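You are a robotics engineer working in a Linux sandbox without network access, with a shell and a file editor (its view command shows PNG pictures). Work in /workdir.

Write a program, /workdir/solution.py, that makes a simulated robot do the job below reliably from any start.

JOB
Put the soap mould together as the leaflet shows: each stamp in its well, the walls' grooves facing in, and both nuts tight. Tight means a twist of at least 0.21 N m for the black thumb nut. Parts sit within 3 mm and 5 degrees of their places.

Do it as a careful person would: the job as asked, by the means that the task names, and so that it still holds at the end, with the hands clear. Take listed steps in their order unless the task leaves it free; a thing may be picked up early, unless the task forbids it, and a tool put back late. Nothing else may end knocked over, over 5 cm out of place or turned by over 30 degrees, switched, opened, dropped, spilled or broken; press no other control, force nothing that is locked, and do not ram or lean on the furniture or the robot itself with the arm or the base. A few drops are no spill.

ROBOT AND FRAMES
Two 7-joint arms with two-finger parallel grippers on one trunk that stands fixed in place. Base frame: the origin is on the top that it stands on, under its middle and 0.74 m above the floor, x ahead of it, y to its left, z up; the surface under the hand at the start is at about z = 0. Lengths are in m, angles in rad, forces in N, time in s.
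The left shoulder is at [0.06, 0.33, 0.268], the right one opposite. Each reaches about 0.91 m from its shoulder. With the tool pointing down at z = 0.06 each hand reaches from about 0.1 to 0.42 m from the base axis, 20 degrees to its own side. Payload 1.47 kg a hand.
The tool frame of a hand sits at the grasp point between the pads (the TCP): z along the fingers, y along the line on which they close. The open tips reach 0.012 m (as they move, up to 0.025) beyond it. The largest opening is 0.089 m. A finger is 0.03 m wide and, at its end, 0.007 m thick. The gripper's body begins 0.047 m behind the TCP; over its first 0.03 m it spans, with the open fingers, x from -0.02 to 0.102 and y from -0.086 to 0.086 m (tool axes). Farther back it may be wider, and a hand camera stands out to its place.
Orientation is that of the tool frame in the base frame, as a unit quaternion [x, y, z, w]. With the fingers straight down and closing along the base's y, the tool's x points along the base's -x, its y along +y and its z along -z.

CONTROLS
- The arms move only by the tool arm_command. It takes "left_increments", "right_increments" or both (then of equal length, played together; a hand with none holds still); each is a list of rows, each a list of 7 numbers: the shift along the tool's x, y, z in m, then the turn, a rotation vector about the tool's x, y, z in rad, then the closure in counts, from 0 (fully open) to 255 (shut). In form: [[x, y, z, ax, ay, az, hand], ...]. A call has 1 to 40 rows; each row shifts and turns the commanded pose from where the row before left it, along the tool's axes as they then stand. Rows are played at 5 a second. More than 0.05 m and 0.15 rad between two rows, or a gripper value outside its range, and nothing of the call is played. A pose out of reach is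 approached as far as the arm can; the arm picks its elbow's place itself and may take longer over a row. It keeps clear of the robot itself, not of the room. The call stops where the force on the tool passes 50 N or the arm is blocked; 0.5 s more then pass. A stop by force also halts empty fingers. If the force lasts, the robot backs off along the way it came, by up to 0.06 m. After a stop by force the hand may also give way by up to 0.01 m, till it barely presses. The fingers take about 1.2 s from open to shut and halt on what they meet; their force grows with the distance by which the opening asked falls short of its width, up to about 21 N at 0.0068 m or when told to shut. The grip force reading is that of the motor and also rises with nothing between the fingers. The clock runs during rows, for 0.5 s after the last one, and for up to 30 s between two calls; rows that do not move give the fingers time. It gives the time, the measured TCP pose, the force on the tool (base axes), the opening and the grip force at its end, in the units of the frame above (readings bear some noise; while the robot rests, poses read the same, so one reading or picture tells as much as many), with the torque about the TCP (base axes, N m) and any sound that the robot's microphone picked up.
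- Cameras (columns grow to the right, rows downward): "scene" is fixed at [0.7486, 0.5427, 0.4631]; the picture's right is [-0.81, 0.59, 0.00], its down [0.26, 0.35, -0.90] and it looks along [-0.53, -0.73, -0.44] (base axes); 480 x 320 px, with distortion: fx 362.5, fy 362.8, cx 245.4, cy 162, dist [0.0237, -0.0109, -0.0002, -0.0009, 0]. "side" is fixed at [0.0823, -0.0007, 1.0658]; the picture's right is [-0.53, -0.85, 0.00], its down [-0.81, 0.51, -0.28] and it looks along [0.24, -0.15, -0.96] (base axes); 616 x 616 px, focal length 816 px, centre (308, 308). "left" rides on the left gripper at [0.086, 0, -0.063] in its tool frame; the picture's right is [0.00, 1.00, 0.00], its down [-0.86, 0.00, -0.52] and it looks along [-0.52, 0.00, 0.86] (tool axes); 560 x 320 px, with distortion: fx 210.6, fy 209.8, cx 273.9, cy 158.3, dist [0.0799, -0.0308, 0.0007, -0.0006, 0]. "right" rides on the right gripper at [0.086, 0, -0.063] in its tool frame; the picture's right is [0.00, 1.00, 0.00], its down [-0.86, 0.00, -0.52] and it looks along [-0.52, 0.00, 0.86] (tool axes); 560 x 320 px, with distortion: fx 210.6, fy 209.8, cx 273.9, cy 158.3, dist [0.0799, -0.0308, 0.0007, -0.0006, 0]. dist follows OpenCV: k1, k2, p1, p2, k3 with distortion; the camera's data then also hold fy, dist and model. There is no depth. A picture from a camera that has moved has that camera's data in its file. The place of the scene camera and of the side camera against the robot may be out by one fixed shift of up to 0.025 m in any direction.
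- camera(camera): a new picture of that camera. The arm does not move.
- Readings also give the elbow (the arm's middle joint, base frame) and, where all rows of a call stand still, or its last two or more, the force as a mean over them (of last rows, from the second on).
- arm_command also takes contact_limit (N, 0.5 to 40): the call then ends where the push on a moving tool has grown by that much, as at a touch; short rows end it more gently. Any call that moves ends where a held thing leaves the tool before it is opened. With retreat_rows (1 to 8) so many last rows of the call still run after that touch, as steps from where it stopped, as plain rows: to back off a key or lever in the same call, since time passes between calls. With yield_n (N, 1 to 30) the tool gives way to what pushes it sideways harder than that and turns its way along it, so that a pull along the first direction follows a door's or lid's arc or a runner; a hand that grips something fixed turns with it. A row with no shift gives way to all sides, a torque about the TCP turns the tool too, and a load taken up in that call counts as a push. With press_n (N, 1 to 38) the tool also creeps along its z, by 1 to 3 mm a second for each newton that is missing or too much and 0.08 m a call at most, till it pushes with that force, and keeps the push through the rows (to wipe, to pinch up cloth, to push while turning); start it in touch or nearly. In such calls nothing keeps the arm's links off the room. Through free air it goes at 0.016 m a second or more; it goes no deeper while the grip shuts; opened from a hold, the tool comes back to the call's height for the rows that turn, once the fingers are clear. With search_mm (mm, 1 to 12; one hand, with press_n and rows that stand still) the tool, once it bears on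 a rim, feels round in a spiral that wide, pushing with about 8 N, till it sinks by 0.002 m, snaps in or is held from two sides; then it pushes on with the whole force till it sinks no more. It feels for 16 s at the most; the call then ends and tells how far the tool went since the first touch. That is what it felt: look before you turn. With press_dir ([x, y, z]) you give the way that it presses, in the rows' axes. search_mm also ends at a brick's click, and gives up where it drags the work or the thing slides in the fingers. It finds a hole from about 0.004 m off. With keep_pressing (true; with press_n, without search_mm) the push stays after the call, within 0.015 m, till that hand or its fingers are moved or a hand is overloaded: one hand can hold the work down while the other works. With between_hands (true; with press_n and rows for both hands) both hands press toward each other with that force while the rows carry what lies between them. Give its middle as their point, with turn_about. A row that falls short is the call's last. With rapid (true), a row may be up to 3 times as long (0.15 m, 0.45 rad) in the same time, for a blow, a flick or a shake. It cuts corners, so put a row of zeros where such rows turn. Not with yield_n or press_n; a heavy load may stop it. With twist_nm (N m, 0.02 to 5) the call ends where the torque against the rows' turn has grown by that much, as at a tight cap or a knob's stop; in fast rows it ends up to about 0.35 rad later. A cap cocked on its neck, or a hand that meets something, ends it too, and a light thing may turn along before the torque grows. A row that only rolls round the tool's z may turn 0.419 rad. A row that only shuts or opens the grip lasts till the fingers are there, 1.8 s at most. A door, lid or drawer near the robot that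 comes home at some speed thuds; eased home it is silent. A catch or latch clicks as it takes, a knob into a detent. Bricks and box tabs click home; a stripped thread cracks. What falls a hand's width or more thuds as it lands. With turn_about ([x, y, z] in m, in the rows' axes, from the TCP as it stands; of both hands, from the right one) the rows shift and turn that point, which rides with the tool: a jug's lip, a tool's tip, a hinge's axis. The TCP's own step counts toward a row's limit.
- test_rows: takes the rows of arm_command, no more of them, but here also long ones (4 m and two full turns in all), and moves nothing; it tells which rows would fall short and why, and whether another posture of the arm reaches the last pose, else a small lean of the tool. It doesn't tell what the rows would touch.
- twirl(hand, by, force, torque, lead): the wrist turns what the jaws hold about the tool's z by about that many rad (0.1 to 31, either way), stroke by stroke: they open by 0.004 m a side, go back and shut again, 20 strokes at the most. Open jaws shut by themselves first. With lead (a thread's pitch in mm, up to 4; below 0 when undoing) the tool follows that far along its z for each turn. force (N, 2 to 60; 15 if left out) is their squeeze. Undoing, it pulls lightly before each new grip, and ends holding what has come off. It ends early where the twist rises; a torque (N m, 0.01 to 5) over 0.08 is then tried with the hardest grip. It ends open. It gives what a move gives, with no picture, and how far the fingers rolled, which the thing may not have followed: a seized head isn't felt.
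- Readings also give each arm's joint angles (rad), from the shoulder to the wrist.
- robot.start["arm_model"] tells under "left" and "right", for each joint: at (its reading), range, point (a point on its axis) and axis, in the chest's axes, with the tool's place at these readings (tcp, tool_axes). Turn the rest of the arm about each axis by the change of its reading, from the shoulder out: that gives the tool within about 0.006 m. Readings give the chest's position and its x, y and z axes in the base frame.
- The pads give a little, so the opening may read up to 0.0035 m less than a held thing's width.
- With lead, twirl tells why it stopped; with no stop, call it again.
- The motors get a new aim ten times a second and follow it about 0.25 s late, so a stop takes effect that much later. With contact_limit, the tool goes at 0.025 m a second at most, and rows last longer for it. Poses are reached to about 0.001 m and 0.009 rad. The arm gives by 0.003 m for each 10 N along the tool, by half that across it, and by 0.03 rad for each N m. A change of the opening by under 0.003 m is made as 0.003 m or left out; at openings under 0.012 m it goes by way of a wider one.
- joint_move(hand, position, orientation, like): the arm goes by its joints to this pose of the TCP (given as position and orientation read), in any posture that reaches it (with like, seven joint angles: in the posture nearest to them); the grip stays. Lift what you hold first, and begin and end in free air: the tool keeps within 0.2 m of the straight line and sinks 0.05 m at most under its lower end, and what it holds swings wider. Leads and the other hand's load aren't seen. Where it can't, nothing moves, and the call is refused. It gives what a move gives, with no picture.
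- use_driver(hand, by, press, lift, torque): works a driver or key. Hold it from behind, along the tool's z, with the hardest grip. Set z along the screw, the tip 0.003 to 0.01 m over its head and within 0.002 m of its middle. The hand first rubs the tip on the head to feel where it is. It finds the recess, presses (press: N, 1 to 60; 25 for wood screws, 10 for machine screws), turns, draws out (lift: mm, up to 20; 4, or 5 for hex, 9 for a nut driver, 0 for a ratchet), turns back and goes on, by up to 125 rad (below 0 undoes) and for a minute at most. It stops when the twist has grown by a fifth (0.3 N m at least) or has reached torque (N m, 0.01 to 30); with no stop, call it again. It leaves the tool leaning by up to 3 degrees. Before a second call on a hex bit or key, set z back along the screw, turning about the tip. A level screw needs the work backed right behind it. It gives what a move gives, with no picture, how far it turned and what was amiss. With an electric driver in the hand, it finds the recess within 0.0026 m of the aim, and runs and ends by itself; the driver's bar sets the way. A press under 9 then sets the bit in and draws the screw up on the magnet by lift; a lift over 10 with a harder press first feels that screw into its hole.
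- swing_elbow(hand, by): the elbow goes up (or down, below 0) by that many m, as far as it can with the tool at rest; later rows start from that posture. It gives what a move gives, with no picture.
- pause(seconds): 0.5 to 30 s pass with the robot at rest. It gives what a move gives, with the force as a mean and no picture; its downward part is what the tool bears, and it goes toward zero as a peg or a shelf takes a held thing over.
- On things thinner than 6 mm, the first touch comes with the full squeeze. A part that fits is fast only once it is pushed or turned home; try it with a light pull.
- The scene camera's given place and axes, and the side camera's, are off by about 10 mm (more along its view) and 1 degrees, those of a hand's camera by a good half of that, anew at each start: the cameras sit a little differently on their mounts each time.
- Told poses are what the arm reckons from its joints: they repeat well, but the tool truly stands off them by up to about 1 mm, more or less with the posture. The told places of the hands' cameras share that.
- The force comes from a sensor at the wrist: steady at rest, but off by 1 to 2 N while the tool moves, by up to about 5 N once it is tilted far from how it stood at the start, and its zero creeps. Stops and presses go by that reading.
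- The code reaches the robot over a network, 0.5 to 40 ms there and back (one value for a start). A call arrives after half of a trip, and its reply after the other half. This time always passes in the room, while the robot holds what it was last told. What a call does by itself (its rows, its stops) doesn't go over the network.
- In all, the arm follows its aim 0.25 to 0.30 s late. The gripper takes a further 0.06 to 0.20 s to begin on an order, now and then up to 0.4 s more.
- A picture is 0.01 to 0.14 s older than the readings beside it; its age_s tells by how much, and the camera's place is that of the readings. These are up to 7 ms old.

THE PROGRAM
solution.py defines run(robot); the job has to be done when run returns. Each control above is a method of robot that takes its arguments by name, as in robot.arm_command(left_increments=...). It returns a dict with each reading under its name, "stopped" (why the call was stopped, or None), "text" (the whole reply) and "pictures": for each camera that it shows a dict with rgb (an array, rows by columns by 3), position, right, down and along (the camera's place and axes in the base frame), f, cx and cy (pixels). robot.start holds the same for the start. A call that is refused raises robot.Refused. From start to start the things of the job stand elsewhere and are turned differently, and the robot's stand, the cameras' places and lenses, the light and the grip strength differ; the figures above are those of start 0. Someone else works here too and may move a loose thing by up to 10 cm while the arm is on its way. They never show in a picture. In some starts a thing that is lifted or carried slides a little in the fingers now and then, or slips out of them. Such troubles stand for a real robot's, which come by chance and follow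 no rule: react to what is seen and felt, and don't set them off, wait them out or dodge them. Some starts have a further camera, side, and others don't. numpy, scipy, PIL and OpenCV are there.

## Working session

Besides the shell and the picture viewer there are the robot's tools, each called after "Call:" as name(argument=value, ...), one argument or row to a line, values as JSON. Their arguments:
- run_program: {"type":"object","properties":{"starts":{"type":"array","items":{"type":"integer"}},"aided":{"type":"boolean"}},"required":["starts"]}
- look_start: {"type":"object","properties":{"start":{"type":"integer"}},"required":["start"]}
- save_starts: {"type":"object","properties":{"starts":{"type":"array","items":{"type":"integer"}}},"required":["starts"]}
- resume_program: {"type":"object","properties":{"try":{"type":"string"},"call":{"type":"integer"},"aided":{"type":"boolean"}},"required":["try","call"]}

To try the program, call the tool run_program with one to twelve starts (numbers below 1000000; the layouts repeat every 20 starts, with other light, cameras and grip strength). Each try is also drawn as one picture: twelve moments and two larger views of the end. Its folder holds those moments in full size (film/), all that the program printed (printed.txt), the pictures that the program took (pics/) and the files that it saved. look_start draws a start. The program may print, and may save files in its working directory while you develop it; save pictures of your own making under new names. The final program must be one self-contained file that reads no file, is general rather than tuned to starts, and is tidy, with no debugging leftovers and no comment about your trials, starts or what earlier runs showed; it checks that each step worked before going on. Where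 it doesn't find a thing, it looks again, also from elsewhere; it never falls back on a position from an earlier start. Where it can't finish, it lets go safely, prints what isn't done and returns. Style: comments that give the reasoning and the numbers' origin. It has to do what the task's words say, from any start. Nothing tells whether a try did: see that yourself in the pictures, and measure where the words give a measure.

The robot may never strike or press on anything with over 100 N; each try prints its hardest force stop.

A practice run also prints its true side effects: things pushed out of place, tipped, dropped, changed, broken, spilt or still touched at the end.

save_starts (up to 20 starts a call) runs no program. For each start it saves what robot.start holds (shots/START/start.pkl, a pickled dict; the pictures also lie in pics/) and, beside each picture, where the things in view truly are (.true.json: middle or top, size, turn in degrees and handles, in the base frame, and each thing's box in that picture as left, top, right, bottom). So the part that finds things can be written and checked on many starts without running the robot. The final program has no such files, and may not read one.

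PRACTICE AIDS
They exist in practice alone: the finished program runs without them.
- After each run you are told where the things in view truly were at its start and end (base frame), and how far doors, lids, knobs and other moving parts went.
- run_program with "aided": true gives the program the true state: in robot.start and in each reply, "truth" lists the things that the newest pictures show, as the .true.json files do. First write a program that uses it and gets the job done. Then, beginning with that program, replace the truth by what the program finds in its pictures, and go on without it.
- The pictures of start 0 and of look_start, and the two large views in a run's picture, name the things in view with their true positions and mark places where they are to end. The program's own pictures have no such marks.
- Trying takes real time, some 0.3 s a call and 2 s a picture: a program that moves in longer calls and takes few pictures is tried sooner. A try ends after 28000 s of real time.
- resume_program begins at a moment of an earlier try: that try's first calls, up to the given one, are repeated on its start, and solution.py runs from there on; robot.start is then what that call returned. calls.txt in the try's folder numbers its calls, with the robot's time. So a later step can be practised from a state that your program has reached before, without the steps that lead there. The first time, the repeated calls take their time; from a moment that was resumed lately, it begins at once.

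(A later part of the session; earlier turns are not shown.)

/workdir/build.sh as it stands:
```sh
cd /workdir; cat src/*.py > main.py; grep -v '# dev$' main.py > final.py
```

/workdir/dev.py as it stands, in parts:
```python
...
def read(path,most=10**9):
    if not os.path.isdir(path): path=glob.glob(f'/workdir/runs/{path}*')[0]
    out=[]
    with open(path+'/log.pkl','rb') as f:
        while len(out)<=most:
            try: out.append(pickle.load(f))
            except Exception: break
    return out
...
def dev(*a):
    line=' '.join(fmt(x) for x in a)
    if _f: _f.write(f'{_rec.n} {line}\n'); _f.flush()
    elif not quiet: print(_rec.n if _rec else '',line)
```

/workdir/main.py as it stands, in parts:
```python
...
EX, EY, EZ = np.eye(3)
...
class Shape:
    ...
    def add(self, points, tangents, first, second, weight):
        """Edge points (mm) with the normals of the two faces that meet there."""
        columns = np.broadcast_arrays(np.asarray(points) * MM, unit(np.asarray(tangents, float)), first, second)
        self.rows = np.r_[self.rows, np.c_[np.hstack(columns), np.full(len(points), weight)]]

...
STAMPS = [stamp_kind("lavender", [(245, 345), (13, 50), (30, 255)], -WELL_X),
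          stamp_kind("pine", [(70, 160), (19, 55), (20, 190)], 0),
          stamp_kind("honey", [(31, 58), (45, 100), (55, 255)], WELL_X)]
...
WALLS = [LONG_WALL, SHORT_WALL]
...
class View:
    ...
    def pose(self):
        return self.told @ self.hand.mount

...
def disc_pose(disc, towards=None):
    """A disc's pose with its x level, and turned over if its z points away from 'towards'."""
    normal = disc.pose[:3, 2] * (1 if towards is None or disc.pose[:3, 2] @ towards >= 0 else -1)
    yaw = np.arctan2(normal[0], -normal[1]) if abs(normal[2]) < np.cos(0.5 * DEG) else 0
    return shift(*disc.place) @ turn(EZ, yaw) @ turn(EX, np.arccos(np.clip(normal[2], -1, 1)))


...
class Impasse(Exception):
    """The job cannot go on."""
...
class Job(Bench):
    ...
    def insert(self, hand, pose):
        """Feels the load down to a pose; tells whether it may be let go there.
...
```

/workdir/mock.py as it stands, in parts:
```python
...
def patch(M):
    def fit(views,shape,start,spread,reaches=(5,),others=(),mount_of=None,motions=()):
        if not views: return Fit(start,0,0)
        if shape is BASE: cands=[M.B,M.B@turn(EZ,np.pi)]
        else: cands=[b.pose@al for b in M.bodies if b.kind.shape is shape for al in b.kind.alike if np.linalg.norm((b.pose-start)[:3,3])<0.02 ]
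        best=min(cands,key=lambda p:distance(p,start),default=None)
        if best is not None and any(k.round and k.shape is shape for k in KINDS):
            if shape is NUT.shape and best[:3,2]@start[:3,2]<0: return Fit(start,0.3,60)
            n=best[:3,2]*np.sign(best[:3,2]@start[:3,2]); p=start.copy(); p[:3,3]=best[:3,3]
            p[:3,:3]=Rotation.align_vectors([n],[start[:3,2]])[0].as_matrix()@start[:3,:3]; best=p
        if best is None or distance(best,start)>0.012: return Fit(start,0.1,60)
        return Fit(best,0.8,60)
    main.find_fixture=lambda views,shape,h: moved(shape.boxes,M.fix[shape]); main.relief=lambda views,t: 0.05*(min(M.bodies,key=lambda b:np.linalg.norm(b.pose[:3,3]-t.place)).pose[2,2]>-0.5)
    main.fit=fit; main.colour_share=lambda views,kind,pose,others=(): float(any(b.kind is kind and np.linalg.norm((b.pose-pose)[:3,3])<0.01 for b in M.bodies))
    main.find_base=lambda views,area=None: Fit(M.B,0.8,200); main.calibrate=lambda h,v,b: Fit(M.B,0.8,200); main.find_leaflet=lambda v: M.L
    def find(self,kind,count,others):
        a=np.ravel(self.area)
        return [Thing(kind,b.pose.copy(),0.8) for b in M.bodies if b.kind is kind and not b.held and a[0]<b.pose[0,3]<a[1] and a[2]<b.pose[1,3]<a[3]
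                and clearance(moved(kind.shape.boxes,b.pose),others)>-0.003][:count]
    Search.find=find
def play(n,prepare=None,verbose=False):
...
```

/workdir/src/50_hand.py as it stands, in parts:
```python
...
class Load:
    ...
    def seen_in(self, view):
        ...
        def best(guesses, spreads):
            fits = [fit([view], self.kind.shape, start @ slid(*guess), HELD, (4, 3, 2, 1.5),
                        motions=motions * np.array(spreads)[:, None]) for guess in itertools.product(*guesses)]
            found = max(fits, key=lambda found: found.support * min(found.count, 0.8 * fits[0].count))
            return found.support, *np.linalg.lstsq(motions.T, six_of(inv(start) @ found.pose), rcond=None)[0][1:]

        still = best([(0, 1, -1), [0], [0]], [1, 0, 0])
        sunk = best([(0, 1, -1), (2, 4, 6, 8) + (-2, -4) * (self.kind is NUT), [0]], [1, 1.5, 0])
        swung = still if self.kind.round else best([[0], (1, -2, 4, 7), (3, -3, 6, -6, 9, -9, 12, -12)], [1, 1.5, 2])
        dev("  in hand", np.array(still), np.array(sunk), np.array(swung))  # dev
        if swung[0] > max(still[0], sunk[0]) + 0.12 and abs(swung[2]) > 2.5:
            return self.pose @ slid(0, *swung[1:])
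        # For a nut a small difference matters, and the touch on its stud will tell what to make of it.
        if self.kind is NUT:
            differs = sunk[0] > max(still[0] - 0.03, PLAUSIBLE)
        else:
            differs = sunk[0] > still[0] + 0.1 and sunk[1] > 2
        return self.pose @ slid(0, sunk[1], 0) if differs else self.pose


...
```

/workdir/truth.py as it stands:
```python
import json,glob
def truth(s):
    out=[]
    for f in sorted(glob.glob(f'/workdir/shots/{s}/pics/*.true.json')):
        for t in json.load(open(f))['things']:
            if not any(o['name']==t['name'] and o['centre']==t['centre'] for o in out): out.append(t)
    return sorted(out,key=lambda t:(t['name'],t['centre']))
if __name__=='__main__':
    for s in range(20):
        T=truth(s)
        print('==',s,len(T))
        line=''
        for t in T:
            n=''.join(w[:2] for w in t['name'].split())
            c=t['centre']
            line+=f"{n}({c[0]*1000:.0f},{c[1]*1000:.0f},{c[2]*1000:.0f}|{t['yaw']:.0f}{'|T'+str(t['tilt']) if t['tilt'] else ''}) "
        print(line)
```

```bash
cd /workdir && python - <<'E'
p='src/50_hand.py'
s=open(p).read()
old='''        swung = still if self.kind.round else best([[0], (1, -2, 4, 7), (3, -3, 6, -6, 9, -9, 12, -12)], [1, 1.5, 2])
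'''
new='''        swung = still
        if self.kind in WALLS:
            swung = best([[0], (1, -2, 4, 7), (3, -3, 6, -6, 9, -9, 12, -12)], [1, 1.5, 2])
'''
assert old in s
open(p,'w').write(s.replace(old,new))
s=open('mock.py').read()
s=s.replace("main.relief=lambda views,t: 0.05*","main.motif=lambda views,t: 0.5*")
open('mock.py','w').write(s)
E
sh build.sh; export OMP_NUM_THREADS=1 OPENBLAS_NUM_THREADS=1; nproc; ls -la /tmp/held.pkl; cat t61.py; tail -30 mock.py
```

```text
1
-rw-r--r-- 1 agent agent 121974680 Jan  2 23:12 /tmp/held.pkl
from t59 import *
D=held(); rng=np.random.default_rng(int(sys.argv[1])); res={}
for run,kind,g,vs,sw in D:
    v=vs[int(sys.argv[1])%2]; m=v.hand.mount
    if abs(sw)>2: v=vs[0]
    for case in ('asis','err','swing','sink'):
        if case=='swing' and kind not in WALLS: continue
        e=shift(y=rng.normal()*0.4*MM)@turn(EZ,rng.normal()*0.3*DEG) if case=='err' else np.eye(4)
        v.hand.mount=inv(CAMERA_IN_TOOL)@e@CAMERA_IN_TOOL@m
        sink,swing=(0,rng.choice([-1,1])*rng.uniform(5,10)) if case=='swing' else (rng.uniform(3,6),0) if case=='sink' else (0,0)
        d=ps(g.tool@Load(kind,g,wrong(g,v,sink,swing)).seen_in(v)); bad=np.linalg.norm(d[:3])>2.5 or np.linalg.norm(d[3:])>2.5
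        res.setdefault((case,kind.name),[]).append(bad)
        if bad and case in('asis','err'): print(run,kind.name,case,d)
    v.hand.mount=m
print({k:f'{sum(v)}/{len(v)}' for k,v in sorted(res.items())})
        if not views: return Fit(start,0,0)
        if shape is BASE: cands=[M.B,M.B@turn(EZ,np.pi)]
        else: cands=[b.pose@al for b in M.bodies if b.kind.shape is shape for al in b.kind.alike if np.linalg.norm((b.pose-start)[:3,3])<0.02 ]
        best=min(cands,key=lambda p:distance(p,start),default=None)
        if best is not None and any(k.round and k.shape is shape for k in KINDS):
            if shape is NUT.shape and best[:3,2]@start[:3,2]<0: return Fit(start,0.3,60)
            n=best[:3,2]*np.sign(best[:3,2]@start[:3,2]); p=start.copy(); p[:3,3]=best[:3,3]
            p[:3,:3]=Rotation.align_vectors([n],[start[:3,2]])[0].as_matrix()@start[:3,:3]; best=p
        if best is None or distance(best,start)>0.012: return Fit(start,0.1,60)
        return Fit(best,0.8,60)
    main.find_fixture=lambda views,shape,h: moved(shape.boxes,M.fix[shape]); main.motif=lambda views,t: 0.5*(min(M.bodies,key=lambda b:np.linalg.norm(b.pose[:3,3]-t.place)).pose[2,2]>-0.5)
    main.fit=fit; main.colour_share=lambda views,kind,pose,others=(): float(any(b.kind is kind and np.linalg.norm((b.pose-pose)[:3,3])<0.01 for b in M.bodies))
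    main.find_base=lambda views,area=None: Fit(M.B,0.8,200); main.calibrate=lambda h,v,b: Fit(M.B,0.8,200); main.find_leaflet=lambda v: M.L
    def find(self,kind,count,others):
        a=np.ravel(self.area)
        return [Thing(kind,b.pose.copy(),0.8) for b in M.bodies if b.kind is kind and not b.held and a[0]<b.pose[0,3]<a[1] and a[2]<b.pose[1,3]<a[3]
                and clearance(moved(kind.shape.boxes,b.pose),others)>-0.003][:count]
    Search.find=find
def play(n,prepare=None,verbose=False):
    M=Mock(n); patch(M)
    if prepare: prepare(M)
    lines=[]
    def log(*a):
        l=' '.join(dev.fmt(x) for x in a)
        if verbose or l.split()[0] in ('MISHAP','spare','handover','NOTE','no'): print('  ',r.n,l[:230])
    main.dev=dev.dev=log; r=dev.Recorder(M,write=False); t=time.time(); main.run(r)
    bad=[b.kind.name for b in M.bodies if min(np.linalg.norm((M.B@q-b.pose)[:3,3]) for q in b.kind.seats)>0.003 or b.kind.round and b.pose[2,2]<0]
    print(n,'calls',r.n,'bad',bad,round(time.time()-t),'s',flush=True)
if __name__=='__main__':
    for n in sys.argv[1:]: play(int(n))
```

```bash
cd /workdir && export OMP_NUM_THREADS=1 OPENBLAS_NUM_THREADS=1; time timeout 500 python mock.py 0 3 7 15 2>&1 | tail -20; cat > fliptest.py <<'E'
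import sys
sys.path.insert(0, '/workdir')
import main, dev
from main import *

class Flip(main.Job):
    def __init__(self, robot):
        super().__init__(robot)
        self.lied = set()

    def tell_face(self, thing, views):
        super().tell_face(thing, views)
        if thing.kind in STAMPS:
            dev.dev("FACE", thing.kind.name, thing.pose, "plain" if thing.pose[2, 2] < 0 else "motif")
            if thing.kind not in self.lied:
                self.lied.add(thing.kind)
                dev.dev("LIE", thing.kind.name)
                thing.pose = disc_pose(thing, -EZ)

    def fit_part(self, kind):
        if kind not in STAMPS:
            raise Impasse("test over")
        super().fit_part(kind)

main.Job = Flip
run = main.run
E
head -30 src/10_head.py
```

```text
The mould is together and both nuts are tight.
0 calls 781 bad [] 25 s
The mould is together and both nuts are tight.
3 calls 781 bad [] 29 s
   378 handover short wall right <41.0 20.0 -0.0|r-90.0 p0.0 y-180.0> <-14.0 0.0 -27.0|r-0.0 p0.0 y180.0> <360.0 0.0 230.0|r135.0 p-0.0 y0.0>
   608 spare thumb nut False <18.5 0.0 6.8|r180.0 p70.0 y-0.0> <255.0 -257.2 33.5|r-180.0 p-20.0 y-90.0> 0.0420 <358.3 -375.0 38.6|r180.0 p25.0 y-0.0>
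The mould is together and both nuts are tight.
7 calls 815 bad [] 19 s
The mould is together and both nuts are tight.
15 calls 777 bad [] 25 s
"""Puts the soap mould together in the leaflet's order.

The hands photograph the table and calibrate their cameras on the mould's base. Parts are found by
fitting the edges of their known shapes to the pictures. Each part is then looked at closely, taken
with a grip that is free both where it lies and where it belongs, felt into its seat, and looked at
again. A step that does not work out raises a Mishap, after which the part is looked for anew.
"""
import itertools
from functools import cache

import cv2
import numpy as np
from scipy import fft, optimize
from scipy.spatial.transform import Rotation
import sys; sys.path.insert(0, '/workdir'); from dev import dev, recorder  # dev

MM = 0.001
DEG = np.pi / 180
EX, EY, EZ = np.eye(3)


# --------------------------------------------------------------------------------------
# Poses are 4 x 4 matrices; lengths are in m.
# --------------------------------------------------------------------------------------

def shift(x=0.0, y=0.0, z=0.0):
    pose = np.eye(4)
    pose[:3, 3] = x, y, z
    return pose

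real	1m38.761s
user	1m37.851s
sys	0m0.696s
```

```bash
cd /workdir && cp fliptest.py solution.py
```

```text
(no output)
```

Call:
run_program(
  starts=[255,261,262,264,266,269,272,277],
  aided=true,
)

```text
start 255: the program crashed; ended at 144 s after 83 calls; force stops 0; side effects: none; picture: runs/038_start255/film.png
truly, at the start (base frame, m): soap mould base middle [0.328, -0.01, 0.047], turned -13.0 degrees; long wall middle [0.23, 0.295, 0.028], turned 90.0 degrees; short wall middle [0.386, 0.359, 0.028], turned 90.0 degrees; cross divider middle [0.438, 0.362, 0.028], turned -90.0 degrees; long wall middle [0.282, 0.295, 0.028], turned 90.0 degrees; short wall middle [0.468, 0.343, 0.028], turned 98.0 degrees; cross divider middle [0.438, 0.228, 0.028], turned -90.0 degrees; long divider middle [0.334, 0.295, 0.028], turned -90.0 degrees; lavender stamp middle [0.334, -0.438, 0.007], turned 137.0 degrees; lavender stamp middle [0.309, -0.221, 0.015], turned 60.0 degrees; pine stamp middle [0.379, -0.193, 0.015], turned 107.0 degrees; pine stamp middle [0.379, -0.286, 0.015], turned -90.0 degrees; honey stamp middle [0.514, -0.29, 0.012], turned -178.0 degrees; honey stamp middle [0.451, -0.286, 0.015], turned -90.0 degrees; clamp bar middle [0.35, -0.349, 0.022], turned 0.0 degrees; black thumb nut middle [0.253, -0.437, 0.009], turned -44.0 degrees
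truly, at the end (base frame, m): soap mould base middle [0.328, -0.01, 0.047], turned -13.0 degrees; long wall middle [0.23, 0.295, 0.028], turned 90.0 degrees; short wall middle [0.386, 0.359, 0.028], turned 90.0 degrees; cross divider middle [0.438, 0.362, 0.028], turned -90.0 degrees; long wall middle [0.282, 0.295, 0.028], turned 90.0 degrees; short wall middle [0.468, 0.343, 0.028], turned 98.0 degrees; cross divider middle [0.438, 0.228, 0.028], turned -90.0 degrees; long divider middle [0.334, 0.295, 0.028], turned -90.0 degrees; lavender stamp middle [0.334, -0.438, 0.007], turned 137.0 degrees; lavender stamp middle [0.309, -0.221, 0.015], turned 60.0 degrees; pine stamp middle [0.379, -0.193, 0.015], turned 107.0 degrees; pine stamp middle [0.379, -0.286, 0.015], turned -90.0 degrees; honey stamp middle [0.514, -0.29, 0.012], turned -178.0 degrees; honey stamp middle [0.451, -0.286, 0.015], turned -90.0 degrees; clamp bar middle [0.35, -0.349, 0.022], turned 0.0 degrees; black thumb nut middle [0.253, -0.437, 0.009], turned -44.0 degrees
Traceback (most recent call last):
  File "/workdir/main.py", line 2231, in run
    job.assemble()
    ~~~~~~~~~~~~^^
  File "/workdir/main.py", line 2208, in assemble
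    self.fit_part(kind)
    ~~~~~~~~~~~~~^^^^^^
  File "solution.py", line 23, in fit_part
    super().fit_part(kind)
    ~~~~~~~~~~~~~~~~^^^^^^
  File "/workdir/main.py", line 2179, in fit_part
    thing, views = self.locate(kind)
                   ~~~~~~~~~~~^^^^^^
  File "/workdir/main.py", line 1784, in locate
    self.tell_face(thing, views)
    ~~~~~~~~~~~~~~^^^^^^^^^^^^^^
  File "solution.py", line 14, in tell_face
    dev.dev("FACE", thing.kind.name, thing.pose, "plain" if thing.pose[2, 2] < 0 else "motif")
    ^^^^^^^
AttributeError: 'function' object has no attribute 'dev'

start 261: the program crashed; ended at 150 s after 83 calls; force stops 0; side effects: none; picture: runs/038_start261/film.png
truly, at the start (base frame, m): soap mould base middle [0.309, -0.107, 0.047], turned -88.0 degrees; long wall middle [0.188, 0.201, 0.028], turned 88.0 degrees; short wall middle [0.347, 0.259, 0.028], turned 88.0 degrees; cross divider middle [0.399, 0.26, 0.028], turned -92.0 degrees; long wall middle [0.24, 0.199, 0.028], turned 88.0 degrees; short wall middle [0.342, 0.131, 0.028], turned 88.0 degrees; cross divider middle [0.394, 0.126, 0.028], turned -92.0 degrees; long divider middle [0.292, 0.197, 0.028], turned -92.0 degrees; lavender stamp middle [0.228, -0.552, 0.007], turned 70.0 degrees; lavender stamp middle [0.257, -0.386, 0.015], turned -90.0 degrees; pine stamp middle [0.329, -0.316, 0.015], turned -90.0 degrees; pine stamp middle [0.344, -0.371, 0.015], turned -179.0 degrees; honey stamp middle [0.401, -0.316, 0.015], turned -90.0 degrees; honey stamp middle [0.401, -0.386, 0.015], turned -90.0 degrees; clamp bar middle [0.301, -0.465, 0.022], turned 0.0 degrees; black thumb nut middle [0.217, -0.324, 0.017], turned 47.0 degrees
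truly, at the end (base frame, m): soap mould base middle [0.309, -0.107, 0.047], turned -88.0 degrees; long wall middle [0.188, 0.201, 0.028], turned 88.0 degrees; short wall middle [0.347, 0.259, 0.028], turned 88.0 degrees; cross divider middle [0.399, 0.26, 0.028], turned -92.0 degrees; long wall middle [0.24, 0.199, 0.028], turned 88.0 degrees; short wall middle [0.342, 0.131, 0.028], turned 88.0 degrees; cross divider middle [0.394, 0.126, 0.028], turned -92.0 degrees; long divider middle [0.292, 0.197, 0.028], turned -92.0 degrees; lavender stamp middle [0.228, -0.552, 0.007], turned 70.0 degrees; lavender stamp middle [0.257, -0.386, 0.015], turned -90.0 degrees; pine stamp middle [0.329, -0.316, 0.015], turned -90.0 degrees; pine stamp middle [0.344, -0.371, 0.015], turned -179.0 degrees; honey stamp middle [0.401, -0.316, 0.015], turned -90.0 degrees; honey stamp middle [0.401, -0.386, 0.015], turned -90.0 degrees; clamp bar middle [0.301, -0.465, 0.022], turned 0.0 degrees; black thumb nut middle [0.217, -0.324, 0.017], turned 47.0 degrees
Traceback (most recent call last):
  File "/workdir/main.py", line 2231, in run
    job.assemble()
    ~~~~~~~~~~~~^^
  File "/workdir/main.py", line 2208, in assemble
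    self.fit_part(kind)
    ~~~~~~~~~~~~~^^^^^^
  File "solution.py", line 23, in fit_part
    super().fit_part(kind)
    ~~~~~~~~~~~~~~~~^^^^^^
  File "/workdir/main.py", line 2179, in fit_part
    thing, views = self.locate(kind)
                   ~~~~~~~~~~~^^^^^^
  File "/workdir/main.py", line 1784, in locate
    self.tell_face(thing, views)
    ~~~~~~~~~~~~~~^^^^^^^^^^^^^^
  File "solution.py", line 14, in tell_face
    dev.dev("FACE", thing.kind.name, thing.pose, "plain" if thing.pose[2, 2] < 0 else "motif")
    ^^^^^^^
AttributeError: 'function' object has no attribute 'dev'

start 262: the program crashed; ended at 163 s after 95 calls; force stops 0; side effects: none; picture: runs/038_start262/film.png
truly, at the start (base frame, m): soap mould base middle [0.31, -0.096, 0.047], turned -9.0 degrees; long wall middle [0.217, 0.195, 0.028], turned 89.0 degrees; short wall middle [0.374, 0.256, 0.028], turned 89.0 degrees; cross divider middle [0.426, 0.258, 0.028], turned -91.0 degrees; long wall middle [0.29, 0.154, 0.028], turned 91.0 degrees; short wall middle [0.402, 0.185, 0.028], turned -89.0 degrees; cross divider middle [0.423, 0.124, 0.028], turned -91.0 degrees; long divider middle [0.321, 0.193, 0.028], turned -91.0 degrees; lavender stamp middle [0.283, -0.293, 0.015], turned 87.0 degrees; lavender stamp middle [0.307, -0.386, 0.015], turned -90.0 degrees; pine stamp middle [0.507, -0.38, 0.013], turned -180.0 degrees; pine stamp middle [0.379, -0.386, 0.015], turned -90.0 degrees; honey stamp middle [0.423, -0.279, 0.013], turned 60.0 degrees; honey stamp middle [0.429, -0.38, 0.015], turned -173.0 degrees; clamp bar middle [0.35, -0.449, 0.022], turned 0.0 degrees; black thumb nut middle [0.211, -0.263, 0.009], turned 98.0 degrees
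truly, at the end (base frame, m): soap mould base middle [0.31, -0.096, 0.047], turned -9.0 degrees; long wall middle [0.217, 0.195, 0.028], turned 89.0 degrees; short wall middle [0.374, 0.256, 0.028], turned 89.0 degrees; cross divider middle [0.426, 0.258, 0.028], turned -91.0 degrees; long wall middle [0.29, 0.154, 0.028], turned 91.0 degrees; short wall middle [0.402, 0.185, 0.028], turned -89.0 degrees; cross divider middle [0.423, 0.124, 0.028], turned -91.0 degrees; long divider middle [0.321, 0.193, 0.028], turned -91.0 degrees; lavender stamp middle [0.283, -0.293, 0.015], turned 87.0 degrees; lavender stamp middle [0.307, -0.386, 0.015], turned -90.0 degrees; pine stamp middle [0.507, -0.38, 0.013], turned -180.0 degrees; pine stamp middle [0.379, -0.386, 0.015], turned -90.0 degrees; honey stamp middle [0.423, -0.279, 0.013], turned 60.0 degrees; honey stamp middle [0.429, -0.38, 0.015], turned -173.0 degrees; clamp bar middle [0.35, -0.449, 0.022], turned 0.0 degrees; black thumb nut middle [0.211, -0.263, 0.009], turned 98.0 degrees
Traceback (most recent call last):
  File "/workdir/main.py", line 2231, in run
    job.assemble()
    ~~~~~~~~~~~~^^
  File "/workdir/main.py", line 2208, in assemble
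    self.fit_part(kind)
    ~~~~~~~~~~~~~^^^^^^
  File "solution.py", line 23, in fit_part
    super().fit_part(kind)
    ~~~~~~~~~~~~~~~~^^^^^^
  File "/workdir/main.py", line 2179, in fit_part
    thing, views = self.locate(kind)
                   ~~~~~~~~~~~^^^^^^
  File "/workdir/main.py", line 1784, in locate
    self.tell_face(thing, views)
    ~~~~~~~~~~~~~~^^^^^^^^^^^^^^
  File "solution.py", line 14, in tell_face
    dev.dev("FACE", thing.kind.name, thing.pose, "plain" if thing.pose[2, 2] < 0 else "motif")
    ^^^^^^^
AttributeError: 'function' object has no attribute 'dev'

start 264: the program crashed; ended at 149 s after 83 calls; force stops 0; side effects: none; picture: runs/038_start264/film.png
truly, at the start (base frame, m): soap mould base middle [0.358, -0.105, 0.047], turned -91.0 degrees; long wall middle [0.23, 0.195, 0.028], turned 90.0 degrees; short wall middle [0.386, 0.259, 0.028], turned 90.0 degrees; cross divider middle [0.438, 0.262, 0.028], turned -90.0 degrees; long wall middle [0.282, 0.195, 0.028], turned 90.0 degrees; short wall middle [0.386, 0.131, 0.028], turned 90.0 degrees; cross divider middle [0.438, 0.128, 0.028], turned -90.0 degrees; long divider middle [0.334, 0.195, 0.028], turned -90.0 degrees; lavender stamp middle [0.257, -0.33, 0.015], turned 115.0 degrees; lavender stamp middle [0.321, -0.339, 0.015], turned -161.0 degrees; pine stamp middle [0.379, -0.316, 0.015], turned -90.0 degrees; pine stamp middle [0.379, -0.386, 0.015], turned -90.0 degrees; honey stamp middle [0.436, -0.328, 0.015], turned -126.0 degrees; honey stamp middle [0.451, -0.386, 0.015], turned -90.0 degrees; clamp bar middle [0.259, -0.456, 0.02], turned -4.0 degrees; black thumb nut middle [0.221, -0.269, 0.009], turned 65.0 degrees
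truly, at the end (base frame, m): soap mould base middle [0.358, -0.105, 0.047], turned -91.0 degrees; long wall middle [0.23, 0.195, 0.028], turned 90.0 degrees; short wall middle [0.386, 0.259, 0.028], turned 90.0 degrees; cross divider middle [0.438, 0.262, 0.028], turned -90.0 degrees; long wall middle [0.282, 0.195, 0.028], turned 90.0 degrees; short wall middle [0.386, 0.131, 0.028], turned 90.0 degrees; cross divider middle [0.438, 0.128, 0.028], turned -90.0 degrees; long divider middle [0.334, 0.195, 0.028], turned -90.0 degrees; lavender stamp middle [0.257, -0.33, 0.015], turned 115.0 degrees; lavender stamp middle [0.321, -0.339, 0.015], turned -161.0 degrees; pine stamp middle [0.379, -0.316, 0.015], turned -90.0 degrees; pine stamp middle [0.379, -0.386, 0.015], turned -90.0 degrees; honey stamp middle [0.436, -0.328, 0.015], turned -126.0 degrees; honey stamp middle [0.451, -0.386, 0.015], turned -90.0 degrees; clamp bar middle [0.259, -0.456, 0.02], turned -4.0 degrees; black thumb nut middle [0.221, -0.269, 0.009], turned 65.0 degrees
Traceback (most recent call last):
  File "/workdir/main.py", line 2231, in run
    job.assemble()
    ~~~~~~~~~~~~^^
  File "/workdir/main.py", line 2208, in assemble
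    self.fit_part(kind)
    ~~~~~~~~~~~~~^^^^^^
  File "solution.py", line 23, in fit_part
    super().fit_part(kind)
    ~~~~~~~~~~~~~~~~^^^^^^
  File "/workdir/main.py", line 2179, in fit_part
    thing, views = self.locate(kind)
                   ~~~~~~~~~~~^^^^^^
  File "/workdir/main.py", line 1784, in locate
    self.tell_face(thing, views)
    ~~~~~~~~~~~~~~^^^^^^^^^^^^^^
  File "solution.py", line 14, in tell_face
    dev.dev("FACE", thing.kind.name, thing.pose, "plain" if thing.pose[2, 2] < 0 else "motif")
    ^^^^^^^
AttributeError: 'function' object has no attribute 'dev'

start 266: the program crashed; ended at 167 s after 98 calls; force stops 0; side effects: none; picture: runs/038_start266/film.png
truly, at the start (base frame, m): soap mould base middle [0.37, -0.01, 0.047], turned -92.0 degrees; long wall middle [0.216, 0.173, 0.028], turned 117.0 degrees; short wall middle [0.386, 0.359, 0.028], turned 90.0 degrees; cross divider middle [0.438, 0.362, 0.028], turned -90.0 degrees; long wall middle [0.36, 0.348, 0.028], turned -88.0 degrees; short wall middle [0.386, 0.231, 0.028], turned 90.0 degrees; cross divider middle [0.438, 0.228, 0.028], turned -90.0 degrees; long divider middle [0.334, 0.295, 0.028], turned -90.0 degrees; lavender stamp middle [0.228, -0.297, 0.015], turned 15.0 degrees; lavender stamp middle [0.289, -0.204, 0.015], turned 82.0 degrees; pine stamp middle [0.379, -0.216, 0.015], turned -90.0 degrees; pine stamp middle [0.379, -0.286, 0.015], turned -90.0 degrees; honey stamp middle [0.516, -0.254, 0.011], turned 77.0 degrees; honey stamp middle [0.451, -0.286, 0.015], turned -90.0 degrees; clamp bar middle [0.35, -0.349, 0.022], turned 0.0 degrees; black thumb nut middle [0.282, -0.441, 0.009], turned -59.0 degrees
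truly, at the end (base frame, m): soap mould base middle [0.37, -0.01, 0.047], turned -92.0 degrees; long wall middle [0.216, 0.173, 0.028], turned 117.0 degrees; short wall middle [0.386, 0.359, 0.028], turned 90.0 degrees; cross divider middle [0.438, 0.362, 0.028], turned -90.0 degrees; long wall middle [0.36, 0.348, 0.028], turned -88.0 degrees; short wall middle [0.386, 0.231, 0.028], turned 90.0 degrees; cross divider middle [0.438, 0.228, 0.028], turned -90.0 degrees; long divider middle [0.334, 0.295, 0.028], turned -90.0 degrees; lavender stamp middle [0.228, -0.297, 0.015], turned 15.0 degrees; lavender stamp middle [0.289, -0.204, 0.015], turned 82.0 degrees; pine stamp middle [0.379, -0.216, 0.015], turned -90.0 degrees; pine stamp middle [0.379, -0.286, 0.015], turned -90.0 degrees; honey stamp middle [0.516, -0.254, 0.011], turned 77.0 degrees; honey stamp middle [0.451, -0.286, 0.015], turned -90.0 degrees; clamp bar middle [0.35, -0.349, 0.022], turned 0.0 degrees; black thumb nut middle [0.282, -0.441, 0.009], turned -59.0 degrees
Traceback (most recent call last):
  File "/workdir/main.py", line 2231, in run
    job.assemble()
    ~~~~~~~~~~~~^^
  File "/workdir/main.py", line 2208, in assemble
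    self.fit_part(kind)
    ~~~~~~~~~~~~~^^^^^^
  File "solution.py", line 23, in fit_part
    super().fit_part(kind)
    ~~~~~~~~~~~~~~~~^^^^^^
  File "/workdir/main.py", line 2179, in fit_part
    thing, views = self.locate(kind)
                   ~~~~~~~~~~~^^^^^^
  File "/workdir/main.py", line 1784, in locate
    self.tell_face(thing, views)
    ~~~~~~~~~~~~~~^^^^^^^^^^^^^^
  File "solution.py", line 14, in tell_face
    dev.dev("FACE", thing.kind.name, thing.pose, "plain" if thing.pose[2, 2] < 0 else "motif")
    ^^^^^^^
AttributeError: 'function' object has no attribute 'dev'

start 269: the program crashed; ended at 146 s after 83 calls; force stops 0; side effects: none; picture: runs/038_start269/film.png
truly, at the start (base frame, m): soap mould base middle [0.355, -0.01, 0.047], turned -90.0 degrees; long wall middle [0.23, 0.295, 0.028], turned 90.0 degrees; short wall middle [0.386, 0.359, 0.028], turned 90.0 degrees; cross divider middle [0.438, 0.362, 0.028], turned -90.0 degrees; long wall middle [0.282, 0.295, 0.028], turned 90.0 degrees; short wall middle [0.214, 0.183, 0.028], turned -1.0 degrees; cross divider middle [0.438, 0.228, 0.028], turned -90.0 degrees; long divider middle [0.334, 0.295, 0.028], turned -90.0 degrees; lavender stamp middle [0.25, -0.435, 0.007], turned 91.0 degrees; lavender stamp middle [0.325, -0.445, 0.007], turned -89.0 degrees; pine stamp middle [0.191, -0.238, 0.012], turned 1.0 degrees; pine stamp middle [0.395, -0.268, 0.015], turned 96.0 degrees; honey stamp middle [0.513, -0.295, 0.012], turned -118.0 degrees; honey stamp middle [0.451, -0.286, 0.015], turned -90.0 degrees; clamp bar middle [0.35, -0.349, 0.022], turned 0.0 degrees; black thumb nut middle [0.23, -0.171, 0.009], turned 65.0 degrees
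truly, at the end (base frame, m): soap mould base middle [0.355, -0.01, 0.047], turned -90.0 degrees; long wall middle [0.23, 0.295, 0.028], turned 90.0 degrees; short wall middle [0.386, 0.359, 0.028], turned 90.0 degrees; cross divider middle [0.438, 0.362, 0.028], turned -90.0 degrees; long wall middle [0.282, 0.295, 0.028], turned 90.0 degrees; short wall middle [0.214, 0.183, 0.028], turned -1.0 degrees; cross divider middle [0.438, 0.228, 0.028], turned -90.0 degrees; long divider middle [0.334, 0.295, 0.028], turned -90.0 degrees; lavender stamp middle [0.25, -0.435, 0.007], turned 91.0 degrees; lavender stamp middle [0.325, -0.445, 0.007], turned -89.0 degrees; pine stamp middle [0.191, -0.238, 0.012], turned 1.0 degrees; pine stamp middle [0.395, -0.268, 0.015], turned 96.0 degrees; honey stamp middle [0.513, -0.295, 0.012], turned -118.0 degrees; honey stamp middle [0.451, -0.286, 0.015], turned -90.0 degrees; clamp bar middle [0.35, -0.349, 0.022], turned 0.0 degrees; black thumb nut middle [0.23, -0.171, 0.009], turned 65.0 degrees
Traceback (most recent call last):
  File "/workdir/main.py", line 2231, in run
    job.assemble()
    ~~~~~~~~~~~~^^
  File "/workdir/main.py", line 2208, in assemble
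    self.fit_part(kind)
    ~~~~~~~~~~~~~^^^^^^
  File "solution.py", line 23, in fit_part
    super().fit_part(kind)
    ~~~~~~~~~~~~~~~~^^^^^^
  File "/workdir/main.py", line 2179, in fit_part
    thing, views = self.locate(kind)
                   ~~~~~~~~~~~^^^^^^
  File "/workdir/main.py", line 1784, in locate
    self.tell_face(thing, views)
    ~~~~~~~~~~~~~~^^^^^^^^^^^^^^
  File "solution.py", line 14, in tell_face
    dev.dev("FACE", thing.kind.name, thing.pose, "plain" if thing.pose[2, 2] < 0 else "motif")
    ^^^^^^^
AttributeError: 'function' object has no attribute 'dev'

start 272: the program crashed; ended at 145 s after 83 calls; force stops 0; side effects: none; picture: runs/038_start272/film.png
truly, at the start (base frame, m): soap mould base middle [0.305, -0.06, 0.047], turned -90.0 degrees; long wall middle [0.18, 0.245, 0.028], turned 90.0 degrees; short wall middle [0.439, 0.335, 0.02], turned 87.0 degrees; cross divider middle [0.388, 0.312, 0.028], turned -90.0 degrees; long wall middle [0.232, 0.245, 0.028], turned 90.0 degrees; short wall middle [0.336, 0.181, 0.028], turned 90.0 degrees; cross divider middle [0.388, 0.178, 0.028], turned -90.0 degrees; long divider middle [0.284, 0.245, 0.028], turned -90.0 degrees; lavender stamp middle [0.251, -0.48, 0.007], turned 146.0 degrees; lavender stamp middle [0.269, -0.312, 0.015], turned 150.0 degrees; pine stamp middle [0.329, -0.266, 0.015], turned -90.0 degrees; pine stamp middle [0.347, -0.345, 0.015], turned 171.0 degrees; honey stamp middle [0.401, -0.266, 0.015], turned -90.0 degrees; honey stamp middle [0.419, -0.349, 0.015], turned -162.0 degrees; clamp bar middle [0.3, -0.399, 0.022], turned 0.0 degrees; black thumb nut middle [0.166, -0.256, 0.017], turned -26.0 degrees
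truly, at the end (base frame, m): soap mould base middle [0.305, -0.06, 0.047], turned -90.0 degrees; long wall middle [0.18, 0.245, 0.028], turned 90.0 degrees; short wall middle [0.439, 0.335, 0.02], turned 87.0 degrees; cross divider middle [0.388, 0.312, 0.028], turned -90.0 degrees; long wall middle [0.232, 0.245, 0.028], turned 90.0 degrees; short wall middle [0.336, 0.181, 0.028], turned 90.0 degrees; cross divider middle [0.388, 0.178, 0.028], turned -90.0 degrees; long divider middle [0.284, 0.245, 0.028], turned -90.0 degrees; lavender stamp middle [0.251, -0.48, 0.007], turned 146.0 degrees; lavender stamp middle [0.269, -0.312, 0.015], turned 150.0 degrees; pine stamp middle [0.329, -0.266, 0.015], turned -90.0 degrees; pine stamp middle [0.347, -0.345, 0.015], turned 171.0 degrees; honey stamp middle [0.401, -0.266, 0.015], turned -90.0 degrees; honey stamp middle [0.419, -0.349, 0.015], turned -162.0 degrees; clamp bar middle [0.3, -0.399, 0.022], turned 0.0 degrees; black thumb nut middle [0.166, -0.256, 0.017], turned -26.0 degrees
Traceback (most recent call last):
  File "/workdir/main.py", line 2231, in run
    job.assemble()
    ~~~~~~~~~~~~^^
  File "/workdir/main.py", line 2208, in assemble
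    self.fit_part(kind)
    ~~~~~~~~~~~~~^^^^^^
  File "solution.py", line 23, in fit_part
    super().fit_part(kind)
    ~~~~~~~~~~~~~~~~^^^^^^
  File "/workdir/main.py", line 2179, in fit_part
    thing, views = self.locate(kind)
                   ~~~~~~~~~~~^^^^^^
  File "/workdir/main.py", line 1784, in locate
    self.tell_face(thing, views)
    ~~~~~~~~~~~~~~^^^^^^^^^^^^^^
  File "solution.py", line 14, in tell_face
    dev.dev("FACE", thing.kind.name, thing.pose, "plain" if thing.pose[2, 2] < 0 else "motif")
    ^^^^^^^
AttributeError: 'function' object has no attribute 'dev'

start 277: the program crashed; ended at 149 s after 83 calls; force stops 0; side effects: none; picture: runs/038_start277/film.png
truly, at the start (base frame, m): soap mould base middle [0.346, -0.139, 0.047], turned 179.0 degrees; long wall middle [0.23, 0.195, 0.028], turned 90.0 degrees; short wall middle [0.386, 0.259, 0.028], turned 90.0 degrees; cross divider middle [0.438, 0.262, 0.028], turned -90.0 degrees; long wall middle [0.26, 0.144, 0.028], turned 85.0 degrees; short wall middle [0.464, 0.225, 0.028], turned -97.0 degrees; cross divider middle [0.438, 0.128, 0.028], turned -90.0 degrees; long divider middle [0.334, 0.195, 0.028], turned -90.0 degrees; lavender stamp middle [0.219, -0.396, 0.015], turned -77.0 degrees; lavender stamp middle [0.213, -0.526, 0.007], turned -122.0 degrees; pine stamp middle [0.379, -0.316, 0.015], turned -90.0 degrees; pine stamp middle [0.379, -0.386, 0.015], turned -90.0 degrees; honey stamp middle [0.513, -0.388, 0.012], turned 58.0 degrees; honey stamp middle [0.451, -0.386, 0.015], turned -90.0 degrees; clamp bar middle [0.35, -0.449, 0.022], turned 0.0 degrees; black thumb nut middle [0.338, -0.261, 0.009], turned -136.0 degrees
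truly, at the end (base frame, m): soap mould base middle [0.346, -0.139, 0.047], turned 179.0 degrees; long wall middle [0.23, 0.195, 0.028], turned 90.0 degrees; short wall middle [0.386, 0.259, 0.028], turned 90.0 degrees; cross divider middle [0.438, 0.262, 0.028], turned -90.0 degrees; long wall middle [0.26, 0.144, 0.028], turned 85.0 degrees; short wall middle [0.464, 0.225, 0.028], turned -97.0 degrees; cross divider middle [0.438, 0.128, 0.028], turned -90.0 degrees; long divider middle [0.334, 0.195, 0.028], turned -90.0 degrees; lavender stamp middle [0.219, -0.396, 0.015], turned -77.0 degrees; lavender stamp middle [0.213, -0.526, 0.007], turned -122.0 degrees; pine stamp middle [0.379, -0.316, 0.015], turned -90.0 degrees; pine stamp middle [0.379, -0.386, 0.015], turned -90.0 degrees; honey stamp middle [0.513, -0.388, 0.012], turned 58.0 degrees; honey stamp middle [0.451, -0.386, 0.015], turned -90.0 degrees; clamp bar middle [0.35, -0.449, 0.022], turned 0.0 degrees; black thumb nut middle [0.338, -0.261, 0.009], turned -136.0 degrees
Traceback (most recent call last):
  File "/workdir/main.py", line 2231, in run
    job.assemble()
    ~~~~~~~~~~~~^^
  File "/workdir/main.py", line 2208, in assemble
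    self.fit_part(kind)
    ~~~~~~~~~~~~~^^^^^^
  File "solution.py", line 23, in fit_part
    super().fit_part(kind)
    ~~~~~~~~~~~~~~~~^^^^^^
  File "/workdir/main.py", line 2179, in fit_part
    thing, views = self.locate(kind)
                   ~~~~~~~~~~~^^^^^^
  File "/workdir/main.py", line 1784, in locate
    self.tell_face(thing, views)
    ~~~~~~~~~~~~~~^^^^^^^^^^^^^^
  File "solution.py", line 14, in tell_face
    dev.dev("FACE", thing.kind.name, thing.pose, "plain" if thing.pose[2, 2] < 0 else "motif")
    ^^^^^^^
AttributeError: 'function' object has no attribute 'dev'
```

```bash
cd /workdir && export OMP_NUM_THREADS=1 OPENBLAS_NUM_THREADS=1; sed -i 's/dev\.dev(/main.dev(/; s/^import main, dev/import main/' fliptest.py && cat > t62.py <<'E'
import mock, fliptest, sys
for n in sys.argv[1:]: mock.play(int(n))
E
time timeout 550 python t62.py 15 1 2 4 6 9 12 17 2>&1 | cut -c1-110 | tail -100
```

```text
   83 handover lavender stamp right <-2.2 0.0 -28.0|r0.0 p-12.0 y0.0> <0.0 -0.0 25.5|r180.0 p-0.0 y-90.0> <360
Trying again: the lavender stamp does not sit right.
   140 MISHAP the lavender stamp does not sit right 
   158 handover lavender stamp right <-3.6 0.0 -27.7|r0.0 p24.0 y0.0> <0.0 -0.0 23.5|r180.0 p-0.0 y-90.0> <360
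   248 handover pine stamp right <2.2 0.0 -28.0|r0.0 p12.0 y0.0> <-0.0 0.0 25.5|r180.0 p-0.0 y90.0> <360.0 0.0
Trying again: the pine stamp does not sit right.
   305 MISHAP the pine stamp does not sit right 
   325 handover pine stamp right <-3.6 0.0 -27.7|r0.0 p24.0 y0.0> <0.0 -0.0 23.5|r180.0 p-0.0 y-90.0> <360.0 0
   414 handover honey stamp right <2.2 0.0 -28.0|r0.0 p12.0 y0.0> <-0.0 0.0 25.5|r180.0 p-0.0 y90.0> <360.0 0.
Trying again: the honey stamp does not sit right.
   471 MISHAP the honey stamp does not sit right 
   491 handover honey stamp right <-3.6 0.0 -27.7|r0.0 p24.0 y0.0> <0.0 -0.0 23.5|r180.0 p-0.0 y-90.0> <360.0 
Giving up: test over. Not fitted: 2 x long wall, 2 x short wall, 1 x long divider, 2 x cross divider, 1 x clam
15 calls 576 bad ['thumb nut', 'clamp bar', 'cross divider', 'cross divider', 'long divider', 'long wall', 'lo
   83 handover lavender stamp right <-2.2 0.0 -28.0|r0.0 p-12.0 y0.0> <0.0 -0.0 25.5|r180.0 p-0.0 y-90.0> <360
Trying again: the lavender stamp does not sit right.
   140 MISHAP the lavender stamp does not sit right 
   160 handover lavender stamp right <-3.6 0.0 -27.7|r0.0 p24.0 y0.0> <0.0 -0.0 23.5|r180.0 p-0.0 y-90.0> <360
   248 handover pine stamp right <-3.0 0.0 -26.4|r0.0 p24.0 y0.0> <0.0 -0.0 25.5|r180.0 p-0.0 y-90.0> <360.0 0
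Trying again: the pine stamp does not sit right.
   304 MISHAP the pine stamp does not sit right 
   324 handover pine stamp left <2.2 0.0 -28.0|r0.0 p12.0 y0.0> <-0.0 0.0 25.5|r180.0 p-0.0 y90.0> <360.0 0.0 
   412 handover honey stamp right <2.2 0.0 -28.0|r0.0 p12.0 y0.0> <-0.0 0.0 25.5|r180.0 p-0.0 y90.0> <360.0 0.
Trying again: the honey stamp does not sit right.
   469 MISHAP the honey stamp does not sit right 
   489 handover honey stamp left <2.2 0.0 -28.0|r0.0 p12.0 y0.0> <-0.0 0.0 25.5|r180.0 p-0.0 y90.0> <360.0 0.0
Giving up: test over. Not fitted: 2 x long wall, 2 x short wall, 1 x long divider, 2 x cross divider, 1 x clam
1 calls 572 bad ['thumb nut', 'clamp bar', 'cross divider', 'cross divider', 'long divider', 'long wall', 'lon
   83 handover lavender stamp right <-2.2 0.0 -28.0|r0.0 p-12.0 y0.0> <0.0 -0.0 25.5|r180.0 p-0.0 y-90.0> <360
Trying again: the lavender stamp does not sit right.
   140 MISHAP the lavender stamp does not sit right 
   160 handover lavender stamp right <-3.6 0.0 -27.7|r0.0 p24.0 y0.0> <0.0 -0.0 23.5|r180.0 p-0.0 y-90.0> <360
   248 handover pine stamp right <2.2 0.0 -28.0|r0.0 p12.0 y0.0> <-0.0 0.0 25.5|r180.0 p-0.0 y90.0> <360.0 0.0
Trying again: the pine stamp does not sit right.
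   305 MISHAP the pine stamp does not sit right 
   325 handover pine stamp right <2.2 0.0 -28.0|r0.0 p12.0 y0.0> <-0.0 0.0 25.5|r180.0 p-0.0 y90.0> <360.0 0.0
   415 handover honey stamp right <3.0 0.0 -26.4|r0.0 p-24.0 y0.0> <-0.0 0.0 25.5|r180.0 p-0.0 y90.0> <360.0 0
Trying again: the honey stamp does not sit right.
   472 MISHAP the honey stamp does not sit right 
   492 handover honey stamp right <-3.6 0.0 -27.7|r0.0 p24.0 y0.0> <0.0 -0.0 23.5|r180.0 p-0.0 y-90.0> <360.0 
Giving up: test over. Not fitted: 2 x long wall, 2 x short wall, 1 x long divider, 2 x cross divider, 1 x clam
2 calls 575 bad ['thumb nut', 'clamp bar', 'cross divider', 'cross divider', 'long divider', 'long wall', 'lon
   84 handover lavender stamp right <-2.2 0.0 -28.0|r0.0 p-12.0 y0.0> <0.0 -0.0 25.5|r180.0 p-0.0 y-90.0> <360
Trying again: the lavender stamp does not sit right.
   140 MISHAP the lavender stamp does not sit right 
   160 handover lavender stamp right <-3.6 0.0 -27.7|r0.0 p24.0 y0.0> <0.0 -0.0 23.5|r180.0 p-0.0 y-90.0> <360
   248 handover pine stamp right <2.2 0.0 -28.0|r0.0 p12.0 y0.0> <-0.0 0.0 25.5|r180.0 p-0.0 y90.0> <360.0 0.0
Trying again: the pine stamp does not sit right.
   305 MISHAP the pine stamp does not sit right 
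   325 handover pine stamp left <2.2 0.0 -28.0|r0.0 p12.0 y0.0> <-0.0 0.0 25.5|r180.0 p-0.0 y90.0> <360.0 0.0 
   413 handover honey stamp right <-3.0 0.0 -26.4|r0.0 p24.0 y0.0> <0.0 -0.0 25.5|r180.0 p-0.0 y-90.0> <360.0 
Trying again: the honey stamp does not sit right.
   469 MISHAP the honey stamp does not sit right 
   489 handover honey stamp left <-3.6 0.0 -27.7|r0.0 p24.0 y0.0> <0.0 -0.0 23.5|r180.0 p-0.0 y-90.0> <360.0 0
Giving up: test over. Not fitted: 2 x long wall, 2 x short wall, 1 x long divider, 2 x cross divider, 1 x clam
4 calls 572 bad ['thumb nut', 'clamp bar', 'cross divider', 'cross divider', 'long divider', 'long wall', 'lon
   83 handover lavender stamp right <3.6 0.0 -27.7|r0.0 p-24.0 y0.0> <-0.0 0.0 23.5|r180.0 p-0.0 y90.0> <360.0
Trying again: the lavender stamp does not sit right.
   140 MISHAP the lavender stamp does not sit right 
   158 handover lavender stamp right <-3.6 0.0 -27.7|r0.0 p24.0 y0.0> <0.0 -0.0 23.5|r180.0 p-0.0 y-90.0> <360
   248 handover pine stamp right <2.2 0.0 -28.0|r0.0 p12.0 y0.0> <-0.0 0.0 25.5|r180.0 p-0.0 y90.0> <360.0 0.0
Trying again: the pine stamp does not sit right.
   305 MISHAP the pine stamp does not sit right 
   325 handover pine stamp left <2.2 0.0 -28.0|r0.0 p12.0 y0.0> <-0.0 0.0 25.5|r180.0 p-0.0 y90.0> <360.0 0.0 
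   413 handover honey stamp right <2.2 0.0 -28.0|r0.0 p12.0 y0.0> <-0.0 0.0 25.5|r180.0 p-0.0 y90.0> <360.0 0.
Trying again: the honey stamp does not sit right.
   470 MISHAP the honey stamp does not sit right 
   490 handover honey stamp right <-3.6 0.0 -27.7|r0.0 p24.0 y0.0> <0.0 -0.0 23.5|r180.0 p-0.0 y-90.0> <360.0 
Giving up: test over. Not fitted: 2 x long wall, 2 x short wall, 1 x long divider, 2 x cross divider, 1 x clam
6 calls 575 bad ['thumb nut', 'clamp bar', 'cross divider', 'cross divider', 'long divider', 'long wall', 'lon
real	9m10.018s
user	9m8.495s
sys	0m0.886s
```

```bash
cd /workdir && cp fliptest.py solution.py
```

```text
(no output)
```

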